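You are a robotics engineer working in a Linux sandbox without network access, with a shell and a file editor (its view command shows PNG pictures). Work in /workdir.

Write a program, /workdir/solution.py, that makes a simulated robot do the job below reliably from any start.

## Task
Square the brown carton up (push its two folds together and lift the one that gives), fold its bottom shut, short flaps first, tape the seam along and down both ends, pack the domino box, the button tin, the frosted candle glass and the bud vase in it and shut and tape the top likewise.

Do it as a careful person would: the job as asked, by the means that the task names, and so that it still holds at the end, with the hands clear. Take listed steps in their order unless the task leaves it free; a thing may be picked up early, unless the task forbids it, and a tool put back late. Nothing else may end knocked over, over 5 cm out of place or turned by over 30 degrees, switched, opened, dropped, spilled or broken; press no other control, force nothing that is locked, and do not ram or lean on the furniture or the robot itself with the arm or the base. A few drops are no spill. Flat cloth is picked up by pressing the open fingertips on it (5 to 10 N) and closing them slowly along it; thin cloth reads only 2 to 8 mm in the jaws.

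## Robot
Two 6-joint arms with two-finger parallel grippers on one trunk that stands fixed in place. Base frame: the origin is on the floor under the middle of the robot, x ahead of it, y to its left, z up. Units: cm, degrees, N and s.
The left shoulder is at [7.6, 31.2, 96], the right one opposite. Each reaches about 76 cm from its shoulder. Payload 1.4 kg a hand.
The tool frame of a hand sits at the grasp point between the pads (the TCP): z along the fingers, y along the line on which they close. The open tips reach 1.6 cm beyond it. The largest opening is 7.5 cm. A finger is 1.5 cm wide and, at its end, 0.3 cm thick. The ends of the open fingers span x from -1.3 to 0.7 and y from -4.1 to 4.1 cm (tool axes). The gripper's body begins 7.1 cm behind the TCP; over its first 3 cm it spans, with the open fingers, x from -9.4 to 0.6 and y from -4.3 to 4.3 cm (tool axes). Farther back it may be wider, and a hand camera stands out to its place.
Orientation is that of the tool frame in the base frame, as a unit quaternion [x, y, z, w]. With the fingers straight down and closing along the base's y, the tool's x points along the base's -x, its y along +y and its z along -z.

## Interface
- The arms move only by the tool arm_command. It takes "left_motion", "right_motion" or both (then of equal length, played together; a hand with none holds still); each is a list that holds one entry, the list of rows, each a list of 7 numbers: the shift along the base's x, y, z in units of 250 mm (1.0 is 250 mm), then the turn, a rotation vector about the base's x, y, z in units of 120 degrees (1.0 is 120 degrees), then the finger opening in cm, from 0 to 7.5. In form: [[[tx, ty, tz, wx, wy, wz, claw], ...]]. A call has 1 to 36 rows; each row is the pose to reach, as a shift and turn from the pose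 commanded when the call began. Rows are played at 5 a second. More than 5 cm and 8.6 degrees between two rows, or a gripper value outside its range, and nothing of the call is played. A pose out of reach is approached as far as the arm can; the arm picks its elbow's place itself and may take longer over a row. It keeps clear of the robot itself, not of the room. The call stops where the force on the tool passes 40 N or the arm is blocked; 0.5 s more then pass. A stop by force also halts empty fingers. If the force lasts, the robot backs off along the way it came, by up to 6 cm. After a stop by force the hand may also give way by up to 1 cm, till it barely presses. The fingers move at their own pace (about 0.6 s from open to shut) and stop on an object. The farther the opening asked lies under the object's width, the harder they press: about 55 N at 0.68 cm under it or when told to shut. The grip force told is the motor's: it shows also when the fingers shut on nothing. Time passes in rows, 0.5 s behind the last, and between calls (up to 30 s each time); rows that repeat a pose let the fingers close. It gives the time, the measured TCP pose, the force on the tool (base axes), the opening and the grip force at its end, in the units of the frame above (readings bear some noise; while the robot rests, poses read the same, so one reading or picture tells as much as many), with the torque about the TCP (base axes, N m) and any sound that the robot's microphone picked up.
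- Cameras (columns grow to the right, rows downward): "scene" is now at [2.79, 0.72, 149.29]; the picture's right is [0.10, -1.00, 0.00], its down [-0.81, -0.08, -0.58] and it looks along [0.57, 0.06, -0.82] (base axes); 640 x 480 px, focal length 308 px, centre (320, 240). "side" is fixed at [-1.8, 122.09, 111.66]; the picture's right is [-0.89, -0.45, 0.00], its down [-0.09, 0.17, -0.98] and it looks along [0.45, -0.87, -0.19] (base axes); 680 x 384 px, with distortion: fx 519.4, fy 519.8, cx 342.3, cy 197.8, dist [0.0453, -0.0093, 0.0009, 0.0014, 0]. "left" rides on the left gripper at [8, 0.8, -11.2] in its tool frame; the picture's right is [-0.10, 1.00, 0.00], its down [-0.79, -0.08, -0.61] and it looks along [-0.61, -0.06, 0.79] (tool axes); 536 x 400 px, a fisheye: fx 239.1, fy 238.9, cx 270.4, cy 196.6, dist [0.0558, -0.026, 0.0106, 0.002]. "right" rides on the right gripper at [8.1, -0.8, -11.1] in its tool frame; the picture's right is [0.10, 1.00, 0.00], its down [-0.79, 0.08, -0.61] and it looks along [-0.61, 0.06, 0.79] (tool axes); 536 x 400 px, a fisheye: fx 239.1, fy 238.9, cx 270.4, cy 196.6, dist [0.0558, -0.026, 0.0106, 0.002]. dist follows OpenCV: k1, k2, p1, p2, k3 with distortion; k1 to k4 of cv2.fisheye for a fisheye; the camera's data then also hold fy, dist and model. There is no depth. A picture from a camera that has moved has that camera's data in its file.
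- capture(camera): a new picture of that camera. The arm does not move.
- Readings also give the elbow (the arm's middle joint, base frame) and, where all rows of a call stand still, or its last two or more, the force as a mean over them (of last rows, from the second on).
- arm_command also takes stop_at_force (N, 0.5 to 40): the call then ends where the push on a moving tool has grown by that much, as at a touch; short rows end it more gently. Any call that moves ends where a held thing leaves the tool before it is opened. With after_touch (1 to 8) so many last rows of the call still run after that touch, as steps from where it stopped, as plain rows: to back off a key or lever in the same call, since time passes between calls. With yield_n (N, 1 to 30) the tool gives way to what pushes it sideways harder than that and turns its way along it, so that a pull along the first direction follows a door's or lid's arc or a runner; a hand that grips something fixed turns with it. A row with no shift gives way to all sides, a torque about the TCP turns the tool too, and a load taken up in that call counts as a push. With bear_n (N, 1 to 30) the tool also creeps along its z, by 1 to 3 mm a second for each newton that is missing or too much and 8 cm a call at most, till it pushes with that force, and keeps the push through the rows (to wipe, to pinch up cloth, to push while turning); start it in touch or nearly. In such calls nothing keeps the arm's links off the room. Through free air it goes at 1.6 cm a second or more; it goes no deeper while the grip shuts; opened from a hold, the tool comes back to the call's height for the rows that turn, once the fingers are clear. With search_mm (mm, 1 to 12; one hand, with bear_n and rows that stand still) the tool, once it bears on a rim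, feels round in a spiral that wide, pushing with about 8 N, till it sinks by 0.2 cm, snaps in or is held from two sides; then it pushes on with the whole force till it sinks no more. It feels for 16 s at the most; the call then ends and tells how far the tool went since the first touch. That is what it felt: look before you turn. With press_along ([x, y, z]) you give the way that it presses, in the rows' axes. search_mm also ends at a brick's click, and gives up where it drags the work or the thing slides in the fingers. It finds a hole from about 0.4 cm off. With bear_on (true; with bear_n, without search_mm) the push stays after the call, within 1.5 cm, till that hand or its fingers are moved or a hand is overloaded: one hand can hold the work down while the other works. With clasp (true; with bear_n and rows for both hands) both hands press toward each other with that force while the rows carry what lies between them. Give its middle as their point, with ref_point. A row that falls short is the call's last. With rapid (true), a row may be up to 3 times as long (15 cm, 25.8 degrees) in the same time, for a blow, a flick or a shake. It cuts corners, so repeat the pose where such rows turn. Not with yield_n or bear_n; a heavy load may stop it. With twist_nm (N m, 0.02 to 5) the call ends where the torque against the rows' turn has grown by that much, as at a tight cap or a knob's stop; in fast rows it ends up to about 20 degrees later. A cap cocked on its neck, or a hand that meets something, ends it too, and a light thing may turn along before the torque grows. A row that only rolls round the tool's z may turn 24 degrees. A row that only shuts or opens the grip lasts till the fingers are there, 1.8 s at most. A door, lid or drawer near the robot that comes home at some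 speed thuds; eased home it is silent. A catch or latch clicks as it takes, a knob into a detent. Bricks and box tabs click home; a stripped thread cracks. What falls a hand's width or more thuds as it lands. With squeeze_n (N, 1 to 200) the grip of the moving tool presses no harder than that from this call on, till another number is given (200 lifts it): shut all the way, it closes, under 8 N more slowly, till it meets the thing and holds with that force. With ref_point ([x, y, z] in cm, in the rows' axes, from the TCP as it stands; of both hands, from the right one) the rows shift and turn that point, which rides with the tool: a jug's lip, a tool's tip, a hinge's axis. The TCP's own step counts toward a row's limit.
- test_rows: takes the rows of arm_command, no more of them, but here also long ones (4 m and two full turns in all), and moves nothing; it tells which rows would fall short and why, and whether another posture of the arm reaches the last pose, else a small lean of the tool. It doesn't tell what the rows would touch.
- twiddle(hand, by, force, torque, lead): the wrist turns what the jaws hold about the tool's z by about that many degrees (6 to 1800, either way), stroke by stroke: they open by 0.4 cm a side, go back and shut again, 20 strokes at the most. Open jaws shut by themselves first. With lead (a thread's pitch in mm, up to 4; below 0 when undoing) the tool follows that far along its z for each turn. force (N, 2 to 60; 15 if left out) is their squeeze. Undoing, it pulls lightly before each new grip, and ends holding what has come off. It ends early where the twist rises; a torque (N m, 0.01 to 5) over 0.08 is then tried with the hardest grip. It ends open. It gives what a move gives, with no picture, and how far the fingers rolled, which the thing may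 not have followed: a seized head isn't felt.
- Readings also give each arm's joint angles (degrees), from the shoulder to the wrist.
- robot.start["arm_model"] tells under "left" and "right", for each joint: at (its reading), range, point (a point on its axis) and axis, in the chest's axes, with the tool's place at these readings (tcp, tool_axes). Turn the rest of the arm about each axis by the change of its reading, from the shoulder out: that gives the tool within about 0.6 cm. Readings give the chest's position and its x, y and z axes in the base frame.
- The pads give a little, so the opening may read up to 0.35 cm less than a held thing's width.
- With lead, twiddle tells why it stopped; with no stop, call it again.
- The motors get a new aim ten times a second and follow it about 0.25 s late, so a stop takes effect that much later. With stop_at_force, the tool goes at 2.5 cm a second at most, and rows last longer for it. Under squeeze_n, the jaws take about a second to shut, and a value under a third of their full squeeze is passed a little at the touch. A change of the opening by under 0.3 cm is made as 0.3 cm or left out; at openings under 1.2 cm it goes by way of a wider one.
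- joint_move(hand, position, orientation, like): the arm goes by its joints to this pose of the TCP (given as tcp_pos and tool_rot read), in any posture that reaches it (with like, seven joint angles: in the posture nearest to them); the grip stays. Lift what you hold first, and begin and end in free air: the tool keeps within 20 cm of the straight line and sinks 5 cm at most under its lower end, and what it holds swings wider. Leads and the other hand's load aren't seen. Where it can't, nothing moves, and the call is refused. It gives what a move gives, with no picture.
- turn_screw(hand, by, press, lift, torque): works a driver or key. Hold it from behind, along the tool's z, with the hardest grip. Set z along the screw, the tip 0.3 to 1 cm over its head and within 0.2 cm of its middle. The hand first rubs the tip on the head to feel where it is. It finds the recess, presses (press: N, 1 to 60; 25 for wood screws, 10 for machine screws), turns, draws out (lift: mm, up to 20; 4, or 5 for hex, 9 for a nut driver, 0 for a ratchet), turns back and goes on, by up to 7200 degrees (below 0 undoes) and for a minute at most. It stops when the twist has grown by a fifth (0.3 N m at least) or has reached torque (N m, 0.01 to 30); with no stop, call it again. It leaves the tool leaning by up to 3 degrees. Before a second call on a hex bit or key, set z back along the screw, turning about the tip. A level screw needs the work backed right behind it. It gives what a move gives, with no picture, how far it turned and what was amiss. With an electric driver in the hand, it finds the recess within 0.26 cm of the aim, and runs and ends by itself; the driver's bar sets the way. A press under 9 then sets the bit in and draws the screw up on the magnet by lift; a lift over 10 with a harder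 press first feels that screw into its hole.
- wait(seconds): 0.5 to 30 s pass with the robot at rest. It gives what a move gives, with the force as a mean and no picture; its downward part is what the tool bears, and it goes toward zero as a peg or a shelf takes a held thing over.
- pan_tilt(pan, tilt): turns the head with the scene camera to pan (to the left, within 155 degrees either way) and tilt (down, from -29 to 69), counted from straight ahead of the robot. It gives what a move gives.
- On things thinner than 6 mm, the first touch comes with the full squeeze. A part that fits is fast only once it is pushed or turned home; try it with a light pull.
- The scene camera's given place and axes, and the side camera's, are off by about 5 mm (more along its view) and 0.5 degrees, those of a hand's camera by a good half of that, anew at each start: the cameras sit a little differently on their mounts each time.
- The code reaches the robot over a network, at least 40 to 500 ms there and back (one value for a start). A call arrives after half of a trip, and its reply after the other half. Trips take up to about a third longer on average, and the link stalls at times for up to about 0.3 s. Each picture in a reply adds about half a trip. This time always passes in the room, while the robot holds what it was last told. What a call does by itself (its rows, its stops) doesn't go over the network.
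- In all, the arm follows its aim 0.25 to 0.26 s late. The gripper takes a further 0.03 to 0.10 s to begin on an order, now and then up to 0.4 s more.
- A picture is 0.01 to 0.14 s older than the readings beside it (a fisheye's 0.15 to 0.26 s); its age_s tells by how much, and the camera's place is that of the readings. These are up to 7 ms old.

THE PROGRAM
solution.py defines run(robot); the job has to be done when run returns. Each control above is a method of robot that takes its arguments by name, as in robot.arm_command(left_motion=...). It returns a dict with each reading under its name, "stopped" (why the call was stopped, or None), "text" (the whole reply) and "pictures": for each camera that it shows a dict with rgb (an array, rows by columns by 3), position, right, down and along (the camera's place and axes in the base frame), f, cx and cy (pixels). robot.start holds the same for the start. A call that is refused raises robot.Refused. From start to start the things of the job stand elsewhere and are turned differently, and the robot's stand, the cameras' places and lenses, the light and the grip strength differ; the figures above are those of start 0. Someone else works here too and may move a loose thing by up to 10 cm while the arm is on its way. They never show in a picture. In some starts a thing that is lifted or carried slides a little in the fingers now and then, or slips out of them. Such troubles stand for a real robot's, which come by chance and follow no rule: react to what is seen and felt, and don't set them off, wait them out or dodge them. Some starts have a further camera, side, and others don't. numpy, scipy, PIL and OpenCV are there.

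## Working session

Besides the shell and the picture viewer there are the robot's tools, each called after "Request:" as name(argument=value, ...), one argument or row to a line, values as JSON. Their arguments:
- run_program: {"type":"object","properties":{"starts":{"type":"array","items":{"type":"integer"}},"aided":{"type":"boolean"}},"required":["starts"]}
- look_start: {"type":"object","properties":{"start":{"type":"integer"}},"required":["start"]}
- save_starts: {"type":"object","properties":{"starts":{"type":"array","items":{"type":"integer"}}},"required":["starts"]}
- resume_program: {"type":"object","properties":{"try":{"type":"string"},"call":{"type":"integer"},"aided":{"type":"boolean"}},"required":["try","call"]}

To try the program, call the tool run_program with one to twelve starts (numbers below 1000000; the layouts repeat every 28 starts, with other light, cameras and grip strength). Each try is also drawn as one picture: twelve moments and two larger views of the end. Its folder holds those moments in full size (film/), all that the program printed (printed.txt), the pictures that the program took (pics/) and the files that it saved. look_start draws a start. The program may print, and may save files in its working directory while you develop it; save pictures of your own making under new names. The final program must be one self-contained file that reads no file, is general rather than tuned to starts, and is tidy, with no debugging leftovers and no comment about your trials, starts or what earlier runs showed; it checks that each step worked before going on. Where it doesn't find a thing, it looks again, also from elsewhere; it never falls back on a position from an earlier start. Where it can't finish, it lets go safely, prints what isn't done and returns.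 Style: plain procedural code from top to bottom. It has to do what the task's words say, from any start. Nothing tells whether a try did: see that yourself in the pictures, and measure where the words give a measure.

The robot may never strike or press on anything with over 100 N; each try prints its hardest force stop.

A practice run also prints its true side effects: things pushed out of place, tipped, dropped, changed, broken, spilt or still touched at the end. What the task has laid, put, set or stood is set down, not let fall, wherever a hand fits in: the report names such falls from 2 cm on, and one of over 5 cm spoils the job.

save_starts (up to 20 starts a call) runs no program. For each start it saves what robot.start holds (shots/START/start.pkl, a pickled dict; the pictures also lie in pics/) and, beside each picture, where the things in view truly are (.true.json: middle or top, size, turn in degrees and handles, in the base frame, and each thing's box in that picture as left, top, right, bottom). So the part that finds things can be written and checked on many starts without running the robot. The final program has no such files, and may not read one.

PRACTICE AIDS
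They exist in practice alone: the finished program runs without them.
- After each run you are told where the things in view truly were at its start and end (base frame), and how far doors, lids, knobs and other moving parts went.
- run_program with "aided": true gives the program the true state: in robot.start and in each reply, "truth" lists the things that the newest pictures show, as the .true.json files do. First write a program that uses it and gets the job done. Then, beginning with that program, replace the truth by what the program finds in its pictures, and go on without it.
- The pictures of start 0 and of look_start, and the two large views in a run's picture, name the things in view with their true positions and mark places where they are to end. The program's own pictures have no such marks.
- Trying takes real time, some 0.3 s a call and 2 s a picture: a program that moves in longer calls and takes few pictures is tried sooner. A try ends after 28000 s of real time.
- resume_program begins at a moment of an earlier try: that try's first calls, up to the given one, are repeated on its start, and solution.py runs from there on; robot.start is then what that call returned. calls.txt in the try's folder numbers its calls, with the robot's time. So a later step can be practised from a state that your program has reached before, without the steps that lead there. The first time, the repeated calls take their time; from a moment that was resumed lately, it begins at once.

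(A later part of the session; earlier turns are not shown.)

Request:
run_program(
  starts=[30,3,5,0],
  aided=true,
)

```text
start 30: the program ran to its end; ended at 280 s after 136 calls; force stops 0; side effects: none; picture: runs/097_start30/film.png
truly, at the start (base frame, cm): brown carton middle [45.9, 0.6, 74.2], turned -94.0 degrees; domino box middle [76.9, 38.0, 75.7], turned -177.0 degrees; brown carton inside top [41.4, 0.9, 81.8], turned -94.0 degrees; button tin middle [66.2, 24.9, 75.7], turned 152.0 degrees; frosted candle glass middle [71.4, -9.8, 77.2], turned 155.0 degrees; bud vase middle [73.3, -26.9, 77.6], turned -66.0 degrees; brown carton back bottom flap middle [35.9, -13.7, 75.1], turned to 0.0 degrees (shut 90.0, open 0.0); brown carton front bottom flap middle [37.0, 1.2, 74.2], turned to 0.0 degrees (shut 90.0, open 0.0); brown carton left bottom flap middle [37.6, 4.7, 74.8], turned to 0.0 degrees (shut 90.0, open 0.0); short shaker middle [42.5, 40.0, 76.7], turned -101.0 degrees; brown carton back wall middle [44.7, -14.4, 75.1], turned to 178.0 degrees (shut 90.0, open 0.0); brown carton left wall middle [46.1, 4.1, 74.8], turned to 2.0 degrees (shut 90.0, open 0.0); tall shaker middle [46.5, 26.0, 78.7], turned -81.0 degrees; brown carton back top flap middle [53.6, -15.0, 75.1], turned to 0.0 degrees (shut 90.0, open 0.0); brown carton front top flap middle [54.7, -0.1, 74.2], turned to 0.0 degrees (shut 90.0, open 0.0); brown carton left top flap middle [54.6, 3.4, 74.8], turned to 0.0 degrees (shut 90.0, open 0.0)
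truly, at the end (base frame, cm): domino box middle [56.2, 43.2, 75.7], turned 168.0 degrees; brown carton inside top [40.5, 0.0, 81.8], turned -88.0 degrees; button tin middle [59.2, 29.1, 75.7], turned 151.0 degrees; frosted candle glass middle [71.4, -9.8, 77.2], turned 155.0 degrees; bud vase middle [65.1, -29.1, 77.6], turned -66.0 degrees; brown carton left wall middle [44.8, 3.7, 74.8], turned to 2.0 degrees (shut 90.0, open 0.0); brown carton left top flap middle [53.3, 4.1, 74.8], turned to 0.0 degrees (shut 90.0, open 0.0); brown carton left bottom flap middle [36.3, 3.4, 74.8], turned to 0.0 degrees (shut 90.0, open 0.0); brown carton front top flap middle [53.8, 0.6, 74.2], turned to 0.0 degrees (shut 90.0, open 0.0); brown carton front bottom flap middle [36.1, -0.2, 74.2], turned to 0.0 degrees (shut 90.0, open 0.0); brown carton back wall middle [45.6, -14.8, 75.1], turned to 178.0 degrees (shut 90.0, open 0.0); brown carton back top flap middle [54.4, -14.4, 75.1], turned to 0.0 degrees (shut 90.0, open 0.0); brown carton back bottom flap middle [36.7, -15.1, 75.1], turned to 0.0 degrees (shut 90.0, open 0.0); brown carton right bottom flap middle [37.2, -18.6, 74.4], turned to -0.0 degrees (shut 90.0, open 0.0); tall shaker middle [46.5, 26.0, 78.7], turned -81.0 degrees
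truly, parts that move: brown carton back bottom flap turns from 90 (shut) to 0 (open) degrees: 0 at the start, 0 to 0 on the way, 0 at the end; brown carton front bottom flap turns from 90 (shut) to 0 (open) degrees: 0 at the start, 0 to 0 on the way, 0 at the end; brown carton left bottom flap turns from 90 (shut) to 0 (open) degrees: 0 at the start, 0 to 0 on the way, 0 at the end; brown carton back wall turns from 90 (shut) to 0 (open) degrees: 178 at the start, 178 to 178 on the way, 178 at the end; brown carton left wall turns from 90 (shut) to 0 (open) degrees: 2 at the start, 2 to 2 on the way, 2 at the end; brown carton back top flap turns from 90 (shut) to 0 (open) degrees: 0 at the start, 0 to 0 on the way, 0 at the end; brown carton front top flap turns from 90 (shut) to 0 (open) degrees: 0 at the start, 0 to 0 on the way, 0 at the end; brown carton left top flap turns from 90 (shut) to 0 (open) degrees: 0 at the start, 0 to 0 on the way, 0 at the end
(('right', 'left'))
    ~~~~~~~~~~~~~~~^^^^^^^^^^^^^^^^^^^
  File "solution.py", line 1427, in fold_long_flaps
    fold(hand, *see_carton(), SIDE[hand] * X)
    ~~~~^^^^^^^^^^^^^^^^^^^^^^^^^^^^^^^^^^^^^
  File "solution.py", line 820, in fold
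    move(**{hand: facing(hand, root, out, -5.5, 5.4, 20), other: beside})
    ~~~~^^^^^^^^^^^^^^^^^^^^^^^^^^^^^^^^^^^^^^^^^^^^^^^^^^^^^^^^^^^^^^^^^
  File "solution.py", line 1536, in move
    return _move(*a, **kw)
  File "solution.py", line 264, in move
    raise Trouble('an arm was stopped on its way')
<run_path>.Trouble: an arm was stopped on its way

start 3: the program ran to its end; ended at 220 s after 112 calls; force stops 1, the hardest at 63 N; side effects: none; picture: runs/097_start3/film.png
truly, at the start (base frame, cm): brown carton middle [34.5, 5.5, 74.2], turned -90.0 degrees; domino box middle [55.8, 20.7, 75.7], turned -171.0 degrees; brown carton inside top [30.0, 5.5, 81.8], turned -90.0 degrees; button tin middle [54.7, 30.5, 75.7], turned 125.0 degrees; frosted candle glass middle [54.8, -4.5, 77.2], turned -79.0 degrees; bud vase middle [51.6, -26.7, 77.6], turned -38.0 degrees; tall shaker middle [31.5, 26.0, 78.7], turned -81.0 degrees; red tape gun middle [39.9, -40.8, 76.9], turned 6.0 degrees; brown carton left wall middle [34.5, 9.0, 74.8], turned to 2.0 degrees (shut 90.0, open 0.0); short shaker middle [27.5, 40.0, 76.7], turned -101.0 degrees; brown carton left bottom flap middle [26.0, 9.0, 74.8], turned to 0.0 degrees (shut 90.0, open 0.0); brown carton left top flap middle [43.0, 9.0, 74.8], turned to 0.0 degrees (shut 90.0, open 0.0); brown carton front bottom flap middle [25.6, 5.5, 74.2], turned to 0.0 degrees (shut 90.0, open 0.0); brown carton front top flap middle [43.4, 5.5, 74.2], turned to 0.0 degrees (shut 90.0, open 0.0); brown carton right bottom flap middle [26.0, -13.0, 74.4], turned to -0.0 degrees (shut 90.0, open 0.0); brown carton right wall middle [34.5, -13.0, 74.4], turned to 2.0 degrees (shut 90.0,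 open 0.0)
truly, at the end (base frame, cm): domino box middle [52.3, 46.0, 75.7], turned -164.0 degrees; brown carton inside top [40.6, -5.7, 81.8], turned -85.0 degrees; button tin middle [54.7, 30.5, 75.7], turned 125.0 degrees; frosted candle glass middle [64.2, -43.4, 77.2], turned 152.0 degrees; bud vase middle [63.2, -32.1, 77.6], turned -129.0 degrees; brown carton back bottom flap middle [37.6, -21.1, 75.1], turned to 0.2 degrees (shut 90.0, open 0.0); brown carton right bottom flap middle [38.3, -24.5, 74.4], turned to -0.1 degrees (shut 90.0, open 0.0); brown carton back wall middle [46.4, -20.2, 75.1], turned to 178.0 degrees (shut 90.0, open 0.0); brown carton front bottom flap middle [36.2, -6.1, 74.2], turned to 0.0 degrees (shut 90.0, open 0.0); brown carton left bottom flap middle [36.2, -2.6, 74.8], turned to 0.1 degrees (shut 90.0, open 0.0); brown carton back top flap middle [55.3, -19.4, 75.1], turned to 0.2 degrees (shut 90.0, open 0.0); brown carton left wall middle [44.7, -1.8, 74.8], turned to 2.0 degrees (shut 90.0, open 0.0); red tape gun middle [38.7, -49.7, 76.9], turned 34.0 degrees; brown carton front top flap middle [53.9, -4.5, 74.2], turned to 0.0 degrees (shut 90.0, open 0.0); brown carton left top flap middle [53.2, -1.0, 74.8], turned to 0.1 degrees (shut 90.0, open 0.0); short shaker middle [27.5, 40.0, 76.7], turned -101.0 degrees
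truly, parts that move: brown carton left wall turns from 90 (shut) to 0 (open) degrees: 2 at the start, 2 to 2 on the way, 2 at the end; brown carton left bottom flap turns from 90 (shut) to 0 (open) degrees: 0 at the start, 0 to 0.1 on the way, 0.1 at the end; brown carton left top flap turns from 90 (shut) to 0 (open) degrees: 0 at the start, 0 to 0.1 on the way, 0.1 at the end; brown carton front bottom flap turns from 90 (shut) to 0 (open) degrees: 0 at the start, 0 to 0 on the way, 0 at the end; brown carton front top flap turns from 90 (shut) to 0 (open) degrees: 0 at the start, 0 to 0 on the way, 0 at the end; brown carton right bottom flap turns from 90 (shut) to 0 (open) degrees: -0 at the start, -0.1 to -0 on the way, -0.1 at the end; brown carton right wall turns from 90 (shut) to 0 (open) degrees: 2 at the start, 2 to 2 on the way, 2 at the end; brown carton right top flap turns from 90 (shut) to 0 (open) degrees: -0 at the start, -0.1 to -0 on the way, -0.1 at the end
* LYING @ rot(Z, CARTON['shear']) @ X - 5.1 * X), A, PLACES['folding'])
    ~~~~~~~~^^^^^^^^^^^^^^^^^^^^^^^^^^^^^^^^^^^^^^^^^^^^^^^^^^^^^^^^^^^^^^^^^^^^^^^^^^^^^^^^^^^^^^^^
  File "solution.py", line 764, in stand_up
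    move(right=[under(10, -2), under(6.5, -1.8), (p + 0.5 * Z, R, 7.5)], speed=7); angles()
    ~~~~^^^^^^^^^^^^^^^^^^^^^^^^^^^^^^^^^^^^^^^^^^^^^^^^^^^^^^^^^^^^^^^^^^^^^^^^^
  File "solution.py", line 1536, in move
    return _move(*a, **kw)
  File "solution.py", line 264, in move
    raise Trouble('an arm was stopped on its way')
<run_path>.Trouble: an arm was stopped on its way

start 5: the program ran to its end; ended at 236 s after 112 calls; force stops 0; side effects: none; picture: runs/097_start5/film.png
truly, at the start (base frame, cm): brown carton middle [40.0, 0.5, 74.2], turned -64.0 degrees; domino box middle [59.5, 24.2, 75.7], turned 39.0 degrees; brown carton inside top [35.9, -1.4, 81.8], turned -64.0 degrees; button tin middle [51.2, 42.5, 75.7], turned -45.0 degrees; frosted candle glass middle [64.0, 0.1, 77.2], turned 93.0 degrees; bud vase middle [61.6, -25.0, 77.6], turned 88.0 degrees; tall shaker middle [41.5, 26.0, 78.7], turned -81.0 degrees; brown carton back bottom flap middle [38.5, -16.8, 75.1], turned to 0.0 degrees (shut 90.0, open 0.0); brown carton front bottom flap middle [31.9, -3.3, 74.2], turned to 0.0 degrees (shut 90.0, open 0.0); brown carton left bottom flap middle [30.8, 0.0, 74.8], turned to 0.0 degrees (shut 90.0, open 0.0); brown carton left wall middle [38.4, 3.7, 74.8], turned to 2.0 degrees (shut 90.0, open 0.0); brown carton back wall middle [46.5, -13.0, 75.1], turned to 178.0 degrees (shut 90.0, open 0.0); brown carton left top flap middle [46.1, 7.4, 74.8], turned to 0.0 degrees (shut 90.0, open 0.0); brown carton front top flap middle [48.0, 4.4, 74.2], turned to 0.0 degrees (shut 90.0, open 0.0); short shaker middle [37.5, 40.0, 76.7], turned -101.0 degrees; brown carton back top flap middle [54.5, -9.1, 75.1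], turned to 0.0 degrees (shut 90.0, open 0.0)
truly, at the end (base frame, cm): brown carton middle [43.0, 8.0, 74.2], turned -84.0 degrees; domino box middle [58.4, 27.8, 75.7], turned -28.0 degrees; brown carton inside top [38.6, 7.6, 81.8], turned -84.0 degrees; button tin middle [51.2, 42.5, 75.7], turned -45.0 degrees; frosted candle glass middle [64.0, 0.1, 77.2], turned 93.0 degrees; bud vase middle [67.7, -29.0, 77.6], turned 29.0 degrees; short shaker middle [37.5, 40.0, 76.7], turned -101.0 degrees; tall shaker middle [41.5, 26.0, 78.7], turned -81.0 degrees; red tape gun middle [47.8, -50.2, 76.9], turned 43.0 degrees; brown carton left bottom flap middle [34.0, 12.9, 79.7], turned to 0.0 degrees (shut 90.0, open 0.0); brown carton left wall middle [42.4, 13.7, 79.7], turned to 43.9 degrees (shut 90.0, open 0.0); brown carton left top flap middle [50.9, 14.6, 79.7], turned to 0.0 degrees (shut 90.0, open 0.0); brown carton right bottom flap middle [36.2, -9.3, 79.4], turned to 0.0 degrees (shut 90.0, open 0.0); brown carton back bottom flap middle [35.2, -3.6, 85.0], turned to 0.0 degrees (shut 90.0, open 0.0)
truly, parts that move: brown carton back bottom flap turns from 90 (shut) to 0 (open) degrees: 0 at the start, 0 to 0 on the way, 0 at the end; brown carton front bottom flap turns from 90 (shut) to 0 (open) degrees: 0 at the start, 0 to 0.1 on the way, 0.1 at the end; brown carton left bottom flap turns from 90 (shut) to 0 (open) degrees: 0 at the start, 0 to 0 on the way, 0 at the end; brown carton left wall turns from 90 (shut) to 0 (open) degrees: 2 at the start, 2 to 78.7 on the way, 43.9 at the end; brown carton back wall turns from 90 (shut) to 0 (open) degrees: 178 at the start, 101.3 to 178 on the way, 136.1 at the end; brown carton left top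 flap turns from 90 (shut) to 0 (open) degrees: 0 at the start, 0 to 0 on the way, 0 at the end; brown carton front top flap turns from 90 (shut) to 0 (open) degrees: 0 at the start, 0 to 0.1 on the way, 0.1 at the end; brown carton back top flap turns from 90 (shut) to 0 (open) degrees: 0 at the start, 0 to 0 on the way, 0 at the end
line 1672, in run
    job(robot)
    ~~~^^^^^^^
  File "solution.py", line 1470, in run
    shut_bottom(); mark('bottom')
    ~~~~~~~~~~~^^
  File "solution.py", line 1405, in shut_bottom
    fold_long_flaps(('right', 'left'))
    ~~~~~~~~~~~~~~~^^^^^^^^^^^^^^^^^^^
  File "solution.py", line 1421, in fold_long_flaps
    mid, A = see_carton()
             ~~~~~~~~~~^^
  File "solution.py", line 1660, in see_carton
    return _see_carton(**k)
  File "solution.py", line 605, in see_carton
    raise Trouble('the carton is not as it should be')
<run_path>.Trouble: the carton is not as it should be

start 0: the program ran to its end; ended at 132 s after 78 calls; force stops 0; side effects: sold vase is still touched; picture: runs/097_start0/film.png
truly, at the start (base frame, cm): brown carton middle [51.7, 3.0, 74.2], turned -109.0 degrees; domino box middle [59.1, 27.3, 75.7], turned 164.0 degrees; brown carton inside top [47.5, 4.4, 81.8], turned -109.0 degrees; button tin middle [66.0, 39.7, 75.7], turned -44.0 degrees; frosted candle glass middle [42.8, -30.8, 77.2], turned -21.0 degrees; bud vase middle [64.6, -17.7, 77.6], turned -165.0 degrees; brown carton back bottom flap middle [38.5, -8.4, 75.1], turned to 0.0 degrees (shut 90.0, open 0.0); brown carton right bottom flap middle [37.7, -11.8, 74.4], turned to -0.0 degrees (shut 90.0, open 0.0); brown carton back wall middle [46.9, -11.2, 75.1], turned to 178.0 degrees (shut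 90.0, open 0.0); short shaker middle [42.5, 35.0, 76.7], turned -101.0 degrees; brown carton front bottom flap middle [43.3, 5.8, 74.2], turned to 0.0 degrees (shut 90.0, open 0.0); brown carton back top flap middle [55.3, -14.1, 75.1], turned to 0.0 degrees (shut 90.0, open 0.0); brown carton left bottom flap middle [44.8, 9.0, 74.8], turned to 0.0 degrees (shut 90.0, open 0.0); brown carton left wall middle [52.9, 6.3, 74.8], turned to 2.0 degrees (shut 90.0, open 0.0); tall shaker middle [46.5, 21.0, 78.7], turned -81.0 degrees; brown carton front top flap middle [60.2, 0.1, 74.2], turned to 0.0 degrees (shut 90.0, open 0.0)
truly, at the end (base frame, cm): brown carton middle [51.7, 3.0, 74.2], turned -109.0 degrees; domino box middle [59.1, 27.3, 75.7], turned 164.0 degrees; brown carton inside top [47.5, 4.4, 81.8], turned -109.0 degrees; button tin middle [66.0, 39.7, 75.7], turned -44.0 degrees; frosted candle glass middle [42.8, -30.8, 77.2], turned -21.0 degrees; bud vase middle [66.0, -14.6, 77.7], turned 155.0 degrees; brown carton back top flap middle [55.3, -14.1, 75.1], turned to 0.0 degrees (shut 90.0, open 0.0); brown carton front top flap middle [60.2, 0.1, 74.2], turned to 0.0 degrees (shut 90.0, open 0.0); brown carton back wall middle [46.9, -11.2, 75.1], turned to 178.0 degrees (shut 90.0, open 0.0); leaflet middle [84.1, -9.7, 87.3], turned -90.0 degrees; brown carton left top flap middle [60.9, 3.6, 74.8], turned to 0.0 degrees (shut 90.0, open 0.0); brown carton left wall middle [52.9, 6.3, 74.8], turned to 2.0 degrees (shut 90.0, open 0.0); brown carton right bottom flap middle [37.7, -11.8, 74.4], turned to -0.0 degrees (shut 90.0, open 0.0); brown carton back bottom flap middle [38.5, -8.4, 75.1], turned to 0.0 degrees (shut 90.0, open 0.0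); brown carton front bottom flap middle [43.3, 5.8, 74.2], turned to 0.0 degrees (shut 90.0, open 0.0); brown carton left bottom flap middle [44.8, 9.0, 74.8], turned to 0.0 degrees (shut 90.0, open 0.0)
truly, parts that move: brown carton back bottom flap turns from 90 (shut) to 0 (open) degrees: 0 at the start, 0 to 0 on the way, 0 at the end; brown carton right bottom flap turns from 90 (shut) to 0 (open) degrees: -0 at the start, -0 to -0 on the way, -0 at the end; brown carton back wall turns from 90 (shut) to 0 (open) degrees: 178 at the start, 178 to 178 on the way, 178 at the end; brown carton front bottom flap turns from 90 (shut) to 0 (open) degrees: 0 at the start, 0 to 0 on the way, 0 at the end; brown carton back top flap turns from 90 (shut) to 0 (open) degrees: 0 at the start, 0 to 0 on the way, 0 at the end; brown carton left bottom flap turns from 90 (shut) to 0 (open) degrees: 0 at the start, 0 to 0 on the way, 0 at the end; brown carton left wall turns from 90 (shut) to 0 (open) degrees: 2 at the start, 2 to 2 on the way, 2 at the end; brown carton front top flap turns from 90 (shut) to 0 (open) degrees: 0 at the start, 0 to 0 on the way, 0 at the end
^^^^^^^^^^
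  File "solution.py", line 1208, in shift
    if take(hand, name, hold, is_still(name)):
       ~~~~^^^^^^^^^^^^^^^^^^^^^^^^^^^^^^^^^^
  File "solution.py", line 1180, in take
    width = grip(hand, 0, 30)
  File "solution.py", line 298, in grip
    move(**{hand: [(*AIM[hand][:2], width)] * 2}, squeeze_n=force)
    ~~~~^^^^^^^^^^^^^^^^^^^^^^^^^^^^^^^^^^^^^^^^^^^^^^^^^^^^^^^^^^
  File "solution.py", line 1536, in move
    return _move(*a, **kw)
  File "solution.py", line 264, in move
    raise Trouble('an arm was stopped on its way')
<run_path>.Trouble: an arm was stopped on its way
```

```bash
cd /workdir; ./lg 097_start30 . 210 | cut -c1-210
```

```text
#1 t=3 | L [29.7 41.8 106.2] e[-0.3 -0.2 0.2] F[1 0 -1] g7.51 | R [29.5 -42 106 ] e[-0.5 0 0 ] F[1 0 0] g7.51 
#2 pan_tilt 
flat 1.0 0.5 20.0
 look box [1.6, -0.7] 0; tin [1.8, -0.7] 5; vase [1.6, -1.0]; glass [1.6, -0.8]; tall [1.7, -0.6] -4; short [1.6, -0.7] -2; gun [1.3, -0.7] -1
{'flat': array([46.8, -9.6, 74 ]), 'folding': array([43 , -3.5]), 'packing': array([43 , -3.5]), 'bottom': (array([46., 0]), 76.0), 'top': (array([46.5, 2 ]), 78.0)}
#4 t=10 | L [42.2 5.6 87.9] e[-0.8 0.1 -0.2] F[1 0 0] g5.00 | R [43.2 -12.4 87.9] e[0.2 0.1 -0.2] F[-1 -1 1] g5.00 
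calibrate left [1.6 -0.1] 6.0
calibrate right [1.9 -2.1] 7.5
#6 t=11 | L [42.9 5.5 97 ] e[-0.1 -0.1 -0.1] F[0 0 0] g5.00 | R [42.7 -12.5 97.1] e[-0.3 0 -0.1] F[0 0 0] g5.00 
#7 t=16 | L [29.9 41.8 105.9] e[-0.1 -0.2 -0.1] F[0 0 1] g7.51 | R [29.6 -41.9 106 ] e[-0.4 0.1 0 ] F[1 0 0] g7.51 
 look box [1.6, -0.7] 0; tin [1.8, -0.8] 2; vase [1.7, -1.0]; glass [1.7, -0.8]; tall [1.7, -0.6] -1; short [1.7, -0.6] -0; gun [1.3, -0.7] 0
#9 t=19 | R [47.9 -44.1 80.5] e[0 -0.1 -0.4] F[0 0 1] g6.49 
#10 t=20 | R [48.1 -44.2 81 ] e[0.1 -0.1 0.2] F[0 0 -1] g6.49 
#12 t=22 | R [47.8 -44.1 76.2] e[-0.1 0 0.3] F[0 0 -1] g6.49 
#13 t=23 | R [47.8 -44 76 ] e[-0.1 0.1 0.1] F[0 0 0] g2.18 
gun width 2.2
 red tape gun c=[54.9, -41.1, 76.9] y=8.0 t=0
#14 t=24 | R [48.6 -44.1 79.8] e[0.7 0 -0.1] F[-1 0 1] g2.18 
 red tape gun c=[55.6, -41.3, 80.5] y=8.0 t=0
#15 t=26 | R [49 -56.8 80.3] e[0 0.3 1.4] F[0 -2 -4] g2.18 
#16 t=28 | R [49.3 -56.8 77.9] e[0.4 0.3 2 ] F[0 -1 -6] g2.18 
 red tape gun c=[53.2, -49.7, 78.7] y=47.0 t=0
#17 t=29 | R [48.9 -56.7 76.1] e[0 0.4 0.2] F[0 0 -1] g2.18 
#18 t=30 | R [48.9 -56.6 76.2] e[0 0.5 0.3] F[0 0 -1] g6.56 
#19 t=33 | R [41.4 -52.4 101 ] e[0.1 -0.1 0 ] F[0 0 0] g6.56 
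 red tape gun c=[52.8, -49.6, 76.9] y=47.0 t=0
#20 t=35 | R [29.4 -41.9 106.1] e[-0.6 0.1 0.1] F[1 0 -1] g7.51 
MARK parked 20 t=35
 look box [1.8, -0.6] 0; tin [1.8, -0.7] 3; vase [1.6, -1.0]; glass [1.6, -0.8]; tall [1.7, -0.6] -4; short [1.7, -0.6] 1; gun [1.2, -0.6] 0
MARK room 21 t=35
 see 0.94 [46.9 -7.7 74.3] turn -4.4 shear -88.7 flaps [0.0, 0.0, 0.0, 0.0] ERR [1.6 -0.8] 0.2
 wall 2.0 bot - 0 - 0 top - - - - [45.3 -6.9 74.7] 85.4
#23 t=40 | L [46.6 2.4 92.3] e[-0.2 -0.2 -0.1] F[0 0 0] g0.00 | R [45.6 -17.9 92.1] e[-0.4 0.1 -0.3] F[0 0 1] g0.00 
#24 t=41 | L [46.1 2.6 78.5] e[-0.7 0.1 -0.4] F[1 0 0] g0.00 | R [44.8 -18.1 78.6] e[-1.2 -0.1 -0.3] F[2 0 -1] g0.00 
#25 t=43 | L [45.9 2.8 76.7] e[1 -1.1 2.5] F[2 -1 -9] g0.00 | R [44.7 -18.1 76.8] e[0.7 0.5 2.1] F[3 1 -11] g0.00 
#26 t=45 | L [44.6 -0.4 76.7] e[1.7 0.8 2.2] F[0 -4 -8] g0.00 | R [47.4 -21.1 76.9] e[1.4 2 2 ] F[2 -3 -9] g0.00 
#27 t=47 | L [46.4 0.6 92.2] e[0.4 0 -0.2] F[-1 0 1] g0.00 | R [47.2 -19.7 92.5] e[0.5 0.2 0.1] F[-1 0 0] g0.00 
#28 t=51 | L [29.9 42 106.2] e[-0.1 0 0.1] F[0 0 -1] g7.51 | R [29.9 -41.9 106.3] e[-0.1 0.1 0.3] F[1 0 -2] g7.48 
 see 0.97 [47.5 -10.1 74.3] turn 3.0 shear -88.7 flaps [0.0, 0.0, 0.0, 0.0] ERR [1.5 -0.8] -0.1
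 wall 2.0 bot - 0 - 0 top - - - - [46 -9.2 74.7] -86.9
plan domino box ('left', (0, 52, -3.5, 0, 14), (array([58., 43]), np.float64(-10.963756532073521)))
#30 t=56 | L [74.4 36.9 80.2] e[-0.8 -0.3 -0.6] F[2 1 -1] g7.51 
#31 t=57 | L [75.2 37 80.9] e[0 -0.2 0.1] F[0 0 0] g7.51 
#32 t=58 | L [75.2 37.1 80.2] e[0 -0.1 -0.6] F[-1 0 1] g7.51 
hand sees domino box 5.1 [-2.9 0.1] -6.0
#34 t=59 | L [74.8 37.3 76.2] e[-0.4 0 -0.8] F[0 0 1] g7.48 
#35 t=60 | L [75.3 37.5 76.1] e[0.1 0.1 -0.9] F[-5 -1 3] g5.47 
width 5.5
 domino box c=[77.0, 37.4, 75.7] y=-176.0 t=1
#36 t=62 | L [76 37.5 81.5] e[0.8 0.2 1.5] F[2 0 -2] g5.41 
#37 t=64 | L [68.7 36.8 102.7] e[0.4 0.1 1.7] F[1 0 -2] g5.41 
#38 t=68 | L [53.4 43.4 77 ] e[-1.2 -0.3 -2.6] F[-6 1 8] g5.37 
#39 t=70 | L [54.4 43.6 75.6] e[-0.1 -0.1 -0.8] F[-4 1 4] g4.90 
#40 t=72 | L [54.3 43.8 75.3] e[-0.2 0.2 -1.1] F[-5 1 5] g7.48 
#41 t=72 | L [54 43.4 79.1] e[-0.5 -0.2 -0.3] F[2 1 -1] g7.48 
#42 t=75 | L [55.7 44.1 103 ] e[1.1 0.4 2 ] F[0 0 -2] g7.48 
#43 t=77 | L [29.6 41.6 106.2] e[-0.4 -0.4 0.2] F[1 1 -2] g7.48 
 look box [1.8, -0.7] 1; tin [1.8, -0.8] 3; vase [1.7, -1.0]; glass [1.7, -0.8]; tall [1.7, -0.6] -1; short [1.7, -0.6] -0; gun [1.2, -0.6] 0
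plan button tin ('left', (180, 42, 2.25, 0, 0), (array([61., 28]), np.float64(-207.0825652797309)))
#45 t=83 | L [69.4 23.1 78.2] e[-0.6 -0.1 -2.2] F[-2 1 4] g7.48 
#46 t=84 | L [69.4 23.3 78.4] e[-0.7 0.1 -2 ] F[-3 1 4] g7.48 
#47 t=85 | L [70.8 23.2 82.4] e[0.8 0 2 ] F[2 -1 -3] g7.48 
hand sees button tin 5.8 [-0.8 0 ] 0.0
#49 t=86 | L [69.8 23.2 76.7] e[-0.2 0.2 0.1] F[1 -1 -1] g7.48 
#50 t=88 | L [69.9 23 76.7] e[-0.1 0.1 0.1] F[1 0 0] g5.13 
width 5.1
 button tin c=[66.2, 24.9, 75.7] y=153.0 t=0
#51 t=90 | L [70.8 23 81.7] e[0.8 0 2.1] F[2 -1 -3] g5.13 
#52 t=92 | L [62.2 23.8 102.7] e[0.2 0 1.7] F[2 -1 -3] g5.13 
#53 t=95 | L [62.2 27.2 79 ] e[-0.8 0.2 -0.6] F[1 0 0] g5.13 
#54 t=96 | L [62.8 27.2 76.6] e[-0.2 0.2 0.2] F[2 0 -2] g5.13 
#55 t=98 | L [62.9 27.3 76.7] e[-0.1 0.3 0.3] F[2 -1 -2] g7.51 
#56 t=99 | L [64.3 27.2 81.2] e[1.3 0.2 1.9] F[1 -1 -3] g7.51 
#57 t=101 | L [62.6 27.2 103.3] e[0.6 0.2 2.3] F[1 -1 -4] g7.51 
#58 t=104 | L [29.4 41.5 106.9] e[-0.6 -0.5 0.9] F[2 1 -6] g7.51 
 look box [1.8, -0.7] 1; tin [1.8, -0.6] 2; vase [1.7, -1.0]; glass [1.6, -0.8]; tall [1.7, -0.6] -4; short [1.7, -0.6] 1; gun [1.2, -0.6] 0
plan bud vase ('right', (0, 60, 0, 0, 0), (array([67., -29]), np.float64(0.9391909457355799)))
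#60 t=109 | R [74.5 -27.5 84.1] e[-0.5 0.4 -0.1] F[4 0 -2] g7.48 
#61 t=110 | R [75.2 -27.7 84.8] e[0.2 0.2 0.5] F[0 0 -1] g7.48 
#62 t=111 | R [75.1 -28.2 84.4] e[0.1 -0.3 0.2] F[0 0 0] g7.48 
hand sees bud vase 5.6 [-0.4 1.3] 0.0
#64 t=113 | R [75 -27.2 80.2] e[0 -0.1 -0.1] F[0 0 0] g7.48 
#65 t=115 | R [75 -27.1 79.9] e[0 0 -0.4] F[-2 0 1] g2.58 
width 2.6
 bud vase c=[73.3, -27.3, 77.7] y=-67.0 t=2
#66 t=117 | R [75 -27.2 82.3] e[0 -0.1 -1 ] F[-5 0 3] g2.58 
#67 t=119 | R [72.4 -27.3 101.4] e[0.4 0 0.4] F[-2 0 0] g2.58 
#68 t=121 | R [66.6 -29.3 82.2] e[-0.4 -0.3 -1.1] F[-2 0 2] g2.58 
#69 t=122 | R [66.9 -29.2 79.8] e[-0.1 -0.2 -0.3] F[-1 0 1] g2.58 
#70 t=124 | R [67.1 -29.3 79.8] e[0.1 -0.3 -0.3] F[-3 0 3] g7.48 
#71 t=125 | R [67.1 -29.2 83 ] e[0.1 -0.2 -0.1] F[-2 0 1] g7.48 
#72 t=126 | R [67.7 -29.3 101.3] e[0.7 -0.3 0.3] F[-4 0 1] g7.48 
#73 t=129 | R [30.2 -42.2 106.7] e[0.3 -0.2 0.6] F[0 0 -3] g7.48 
 look box [1.8, -0.7] 1; tin [1.8, -0.6] 2; vase [1.5, -1.0]; glass [1.7, -0.8]; tall [1.7, -0.6] -1; short [1.7, -0.6] -0; gun [1.2, -0.6] 0
plan frosted candle glass None
draw frosted candle glass None
MARK handy 74 t=129
 see 0.96 [47.5 -10 74.3] turn 2.2 shear -88.7 flaps [0.0, 0.0, 0.0, 0.0] ERR [1.5 -0.8] -0.8
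 wall 2.0 bot - 0 - - top - - - - [46 -9.2 74.7] -86.9
#76 t=133 | L [47.5 11.1 93.3] e[0.8 -0.2 1 ] F[-1 -1 -2] g0.37 | R [48.1 -32 91.7] e[-0.2 -0.2 -0.6] F[0 0 2] g1.46 
#77 t=135 | L [45.8 11.2 77.4] e[-0.9 -0.1 -0.3] F[1 0 1] g0.37 | R [47.9 -31.9 77.2] e[-0.5 -0.1 -0.5] F[1 -1 1] g1.46 
#78 t=136 | L [46.5 11.1 75.7] e[-0.2 -0.2 0.8] F[1 -1 -3] g0.37 | R [48.5 -32 75.6] e[0.1 -0.2 0.7] F[0 1 -2] g1.46 
#79 t=138 | L [47.8 5 77.7] e[1.4 -0.5 1.3] F[-1 -1 -2] g0.37 | R [48.1 -26.5 76.2] e[0.7 -0.5 0.4] F[-1 2 -2] g1.19 
#80 t=143 | L [47.5 0.8 77.1] e[1 -0.6 1.3] F[0 -1 -3] g0.37 | R [47.9 -26.2 87.6] e[-0.1 0.1 -0.5] F[0 -1 1] g1.19 
 wall 2.0 bot 0 0 0 - top 0 0 0 - [45.6 -7.7 74.7] -90.0
span 29.8 27.5
#81 t=144 | L [47.8 -1.4 77 ] e[1.2 -0.2 1.7] F[0 -3 -4] g0.37 | R [47.9 -25.1 89.7] e[-0.2 0 -0.5] F[0 -1 1] g1.19 
 wall 2.0 bot 0 0 0 - top 0 0 0 - [45.6 -8.3 74.7] -90.0
#82 t=145 | R [48.4 -24.9 86.9] e[0.1 0.1 -0.3] F[0 -1 1] g1.19 
#83 t=148 | L [41 10.5 97.7] e[-0.3 0.2 0.7] F[0 -2 -3] g0.37 
#84 t=152 | R [47.8 -13.9 83.6] e[0.3 -0.1 -0.4] F[0 0 1] g1.19 
 wall 2.0 bot 0 0 0 - top 0 0 0 - [45.6 -8.3 74.7] -90.0
#85 t=155 | R [48.4 -28.7 95.4] e[0 -0.2 -0.2] F[0 0 0] g1.19 
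 wall 2.0 bot 0 0 0 - top 0 0 0 - [45.6 -8.3 74.7] -90.0
#86 t=158 | L [29.2 41.6 106.9] e[-0.8 -0.4 0.9] F[2 1 -6] g7.51 | R [30.1 -42 106.6] e[0.1 0 0.6] F[1 -1 -4] g7.48 
MARK open 86 t=158
 see 0.78 [39.2 -8.7 81.6] turn -86.8 shear -13.0 flaps [0.0, 0.0, 0.0, 0.0] ERR [-6.4 -0.4] 3.2
 wall 2.0 bot - 0 - - top - - - - [45.6 -8.3 74.7] -90.0
#88 t=163 | R [33.9 3.4 97.6] e[-0.8 0.2 -1.1] F[2 0 2] g7.48 
#89 t=166 | R [37.1 0.1 92.7] e[0.1 0 -0.3] F[0 0 1] g7.48 
 wall 2.0 bot 0 0 0 - top 0 0 0 - [45.6 -8.3 74.7] -90.0
#90 t=169 | R [37.1 0 92.5] e[0.2 0 -0.4] F[-1 0 1] g0.00 
 wall 2.0 bot 0 0 0 - top 0 0 0 - [45.6 -8.3 74.7] -90.0
#91 t=174 | R [50.5 -3.6 98.7] e[0.3 -0.1 -1 ] F[-1 -1 2] g0.00 
 wall 2.0 bot 0 0 0 - top 0 0 0 - [45.6 -8.3 74.7] -90.0
#92 t=176 | R [50.9 -3.5 96 ] e[0.1 0 -0.3] F[0 -1 1] g0.00 
 wall 2.0 bot 0 0 0 - top 0 0 0 - [45.6 -8.3 74.7] -90.0
#93 t=179 | L [43.3 9.6 104.3] e[-0.1 -0.1 0 ] F[1 0 0] g7.51 
#94 t=181 | L [43.2 9.8 97.2] e[-0.3 0.1 -0.2] F[1 0 0] g7.51 
#95 t=183 | L [44 7.3 98.5] e[0.5 -0.4 1.2] F[2 0 -3] g2.07 
#96 t=184 | L [44 7.3 98.6] e[0.5 -0.4 1.2] F[2 0 -3] g0.00 
 wall 2.0 bot 0 0 0 - top 0 0 0 - [45.6 -8.3 74.7] -90.0
#97 t=187 | L [43.6 2.6 96.1] e[0.1 -0.6 0.8] F[2 1 -1] g0.00 
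 wall 2.0 bot 0 0 0 - top 0 0 0 - [45.6 -8.3 74.7] -90.0
#98 t=190 | L [43.6 5.2 106.3] e[0.1 -0.1 2.1] F[3 0 -5] g4.01 
 wall 2.0 bot 0 0 0 - top 0 0 0 - [45.6 -8.3 74.7] -90.0
#99 t=193 | L [46.1 8.4 98.5] e[-0.4 0.4 0.1] F[1 -2 -1] g0.00 
#100 t=194 | L [50.1 7.8 99.3] e[0.3 0 1.1] F[0 -2 -3] g0.00 
 wall 2.0 bot 0 0 0 - top 0 0 0 - [45.6 -8.3 74.7] -90.0
#101 t=196 | L [49.4 6 96.9] e[-0.1 0.2 -0.3] F[0 0 1] g0.00 
 wall 2.0 bot 0 0 0 - top 0 0 0 - [45.6 -8.3 74.7] -90.0
#102 t=197 | L [49 4.5 95.7] e[0 0 -0.2] F[0 0 0] g0.00 
 wall 2.0 bot 0 0 0 - top 0 0 0 - [45.6 -8.3 74.7] -90.0
#103 t=198 | L [48.2 3.6 94.6] e[0 -0.2 0.3] F[0 0 -1] g0.00 
 wall 2.0 bot 0 0 0 - top 0 0 0 - [45.6 -8.3 74.7] -90.0
#104 t=199 | L [47.3 3.6 93 ] e[0 -0.1 0.2] F[0 0 -1] g0.00 
 wall 2.0 bot 0 0 0 - top 0 0 0 - [45.6 -8.3 74.7] -90.0
#105 t=200 | L [46.3 3.9 91.3] e[0 -0.1 0.4] F[0 0 -1] g0.00 
 wall 2.0 bot 0 0 0 - top 0 0 0 - [45.6 -8.3 74.7] -90.0
#106 t=201 | L [45.7 4.4 90.1] e[0.4 -0.2 0.7] F[0 0 -2] g0.00 
 wall 2.0 bot 0 0 0 - top 0 0 0 - [45.6 -8.3 74.7] -90.0
#107 t=203 | L [42.8 11.9 102.8] e[-0.2 0.2 0.5] F[1 -2 -2] g4.01 
 wall 2.0 bot 0 0 0 - top 0 0 0 - [45.6 -8.3 74.7] -90.0
#108 t=205 | R [51 -3.6 96.2] e[0.2 -0.1 -0.1] F[0 0 0] g4.01 
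#109 t=206 | R [51 -8.7 102.5] e[0.2 -0.2 0.2] F[0 1 0] g4.01 
#110 t=211 | L [29.3 41.6 106.8] e[-0.7 -0.4 0.8] F[2 1 -6] g7.51 | R [30.2 -42 106.5] e[0.2 0 0.5] F[0 0 -3] g7.51 
 see 0.84 [32.9 -3.5 86.6] turn 3.4 shear -0.4 flaps [0.0, 44.0, 61.0, 2.0] ERR [-12.7 4.8] 3.4
 wall 2.0 bot - 0 - - top - - - - [45.6 -8.3 74.7] -90.0
#112 t=221 | L [31.9 12.8 103.4] e[0 -0.1 -0.2] F[0 0 1] g5.98 | R [33.8 -21.5 103.1] e[-0.1 -0.2 -0.6] F[0 0 3] g4.11 
#113 t=222 | L [31.3 11.7 91 ] e[-0.7 0.3 -0.4] F[1 0 1] g5.98 | R [34.1 -20.6 97.9] e[0.2 0 -0.2] F[0 -1 1] g4.11 
#114 t=224 | L [33.4 8 92.7] e[1.2 -0.6 1.2] F[0 -1 -4] g5.98 | R [33.8 -16.8 97.3] e[0 0 -0.5] F[0 -1 3] g4.11 
 wall 2.0 bot 0 0 0 - top 0 0 0 - [45.6 -8.3 74.7] -90.0
#115 t=225 | L [33.9 6.4 93.5] e[1.2 -0.6 1.2] F[0 -2 -4] g5.98 | R [33.8 -13.8 97.3] e[0 0 -0.6] F[0 0 3] g4.11 
 wall 2.0 bot 0 0 0 - top 0 0 0 - [45.6 -8.3 74.7] -90.0
#116 t=226 | L [34.1 5.5 94 ] e[1.1 -0.6 1.2] F[0 -1 -3] g5.98 | R [33.9 -11.5 97.3] e[0.1 -0.1 -0.6] F[0 -1 3] g4.11 
 wall 2.0 bot 0 0 0 - top 0 0 0 - [45.6 -8.3 74.7] -90.0
#117 t=227 | L [34.1 5.4 94 ] e[1.2 -0.7 1.2] F[0 -1 -3] g5.98 | R [33.7 -10.2 97.2] e[0.1 -0.2 -0.6] F[0 0 3] g4.11 
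 wall 2.0 bot 0 0 0 - top 0 0 0 - [45.6 -8.3 74.7] -90.0
#118 t=229 | L [33.4 6.1 93.4] e[0.6 -0.4 0.9] F[1 -1 -3] g5.98 | R [33.4 -9.9 96.3] e[0.3 0 0.1] F[0 0 -1] g4.11 
 wall 2.0 bot 0 0 0 - top 0 0 0 - [45.6 -8.3 74.7] -90.0
#119 t=230 | L [32.1 8 91.6] e[-0.3 0.1 -0.2] F[1 0 1] g5.98 | R [32.6 -10.8 93.7] e[0.2 -0.1 0.1] F[0 1 -1] g4.11 
 wall 2.0 bot 0 0 0 - top 0 0 0 - [45.6 -8.3 74.7] -90.0
#120 t=231 | L [31.7 8.9 91.2] e[-0.5 0.2 -0.3] F[1 0 0] g5.98 | R [32.1 -11.8 90.3] e[0.1 0.1 -0.3] F[0 -1 2] g4.11 
 wall 2.0 bot 0 0 0 - top 0 0 0 - [45.6 -8.3 74.7] -90.0
#121 t=234 | L [32.7 12.6 104.8] e[0.8 -0.3 1.2] F[0 -1 -5] g5.98 | R [34.1 -17.8 102.9] e[0.4 -0.1 -0.5] F[-1 -1 2] g4.11 
 wall 2.0 bot 0 0 0 - top 0 0 0 - [45.6 -8.3 74.7] -90.0
#122 t=234 | L [31.9 8.1 102.1] e[-0.4 0.5 -0.3] F[1 -1 0] g3.98 | R [33.6 -14.3 102.7] e[0 0.3 0.3] F[0 -1 -1] g4.11 
#123 t=239 | L [32.1 6.9 88.3] e[0.7 -0.6 0.9] F[0 0 -5] g3.98 | R [32.5 -14.1 87.2] e[-0.2 0 -0.4] F[1 0 2] g4.11 
 wall 2.0 bot 0 0 0 - top 0 0 0 - [45.6 -8.3 74.7] -90.0
#124 t=242 | L [32.5 12.5 106.5] e[0.6 -0.1 2 ] F[1 -5 -8] g3.98 | R [34.2 -19.7 104.3] e[0.4 -0.1 -0.1] F[-1 0 1] g4.11 
 wall 2.0 bot 0 0 0 - top 0 0 0 - [45.6 -8.3 74.7] -90.0
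#125 t=246 | L [30.1 41.9 107.7] e[0.1 -0.1 1.6] F[2 1 -10] g7.48 | R [30.2 -41.9 106.4] e[0.3 0.1 0.4] F[0 0 -2] g7.51 
 see 0.50 [33 -3.8 86.6] turn 2.5 shear -0.4 flaps [1.0, 42.0, 87.0, 87.0] ERR [-12.6 4.6] 2.5
 wall 2.0 bot - 0 - - top - - - - [45.6 -8.3 74.7] -90.0
#127 t=258 | L [24.9 0.9 104.4] e[-0.2 0 0.5] F[0 -2 -2] g6.97 
#128 t=259 | L [24.8 1 96.5] e[-0.3 0.1 -0.3] F[1 0 1] g6.97 
#129 t=262 | L [25 0.7 96.6] e[-0.1 -0.2 -0.2] F[0 1 1] g0.00 
 wall 2.0 bot 0 0 0 - top 0 0 0 - [45.6 -8.3 74.7] -90.0
#130 t=265 | L [39.6 -7 98.4] e[0.3 -0.8 1.3] F[2 0 -2] g0.00 
 wall 2.0 bot 0 0 0 - top 0 0 0 - [45.6 -8.3 74.7] -90.0
#131 t=267 | L [39.6 -6.8 98.4] e[0.3 -0.5 1.3] F[2 -1 -3] g5.03 
 wall 2.0 bot 0 0 0 - top 0 0 0 - [45.6 -8.3 74.7] -90.0
#132 t=268 | L [39.7 -6.7 106.7] e[0.4 -0.5 1.9] F[2 -1 -3] g5.03 
#133 t=272 | L [29.4 41.9 106.8] e[-0.6 -0.1 0.7] F[2 0 -5] g7.51 
 see 0.78 [34.7 -3.4 86.6] turn 3.2 shear -0.4 flaps [13.0, 42.0, 87.0, 87.0] ERR [-10.9 4.9] 3.2
 wall 2.0 bot - 0 - - top - - - - [45.6 -8.3 74.7] -90.0
#135 t=279 | L [44.4 -0.9 103.1] e[0 -0.4 1.1] F[2 1 -3] g5.98 | R [20.3 -4.2 103.5] e[-0.1 0 -0.5] F[0 0 3] g4.11 
#136 t=280 | L [45.4 -1.7 97.9] e[0 1 5.9] F[3 -4 -16] g5.98 | R [20.9 -4.2 100.1] e[-0.1 -0.1 1.6] F[1 2 -9] g4.11 ['left hand out of reach, approached as far as the arm can: row 2 (row 2: the arm would meet t
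Traceback (most recent call last):
 File "solution.py", line 1672, in run
 job(robot)
 ~~~^^^^^^^
 File "solution.py", line 1470, in run
 shut_bottom(); mark('bottom')
 ~~~~~~~~~~~^^
 File "solution.py", line 1405, in shut_bottom
 fold_long_flaps(('right', 'left'))
 ~~~~~~~~~~~~~~~^^^^^^^^^^^^^^^^^^^
 File "solution.py", line 1427, in fold_long_flaps
 fold(hand, *see_carton(), SIDE[hand] * X)
 ~~~~^^^^^^^^^^^^^^^^^^^^^^^^^^^^^^^^^^^^^
 File "solution.py", line 820, in fold
 move(**{hand: facing(hand, root, out, -5.5, 5.4, 20), other: beside})
 ~~~~^^^^^^^^^^^^^^^^^^^^^^^^^^^^^^^^^^^^^^^^^^^^^^^^^^^^^^^^^^^^^^^^^
 File "solution.py", line 1536, in move
 return _move(*a, **kw)
 File "solution.py", line 264, in move
 raise Trouble('an arm was stopped on its way')
<run_path>.Trouble: an arm was stopped on its way

END 136 t=280
```

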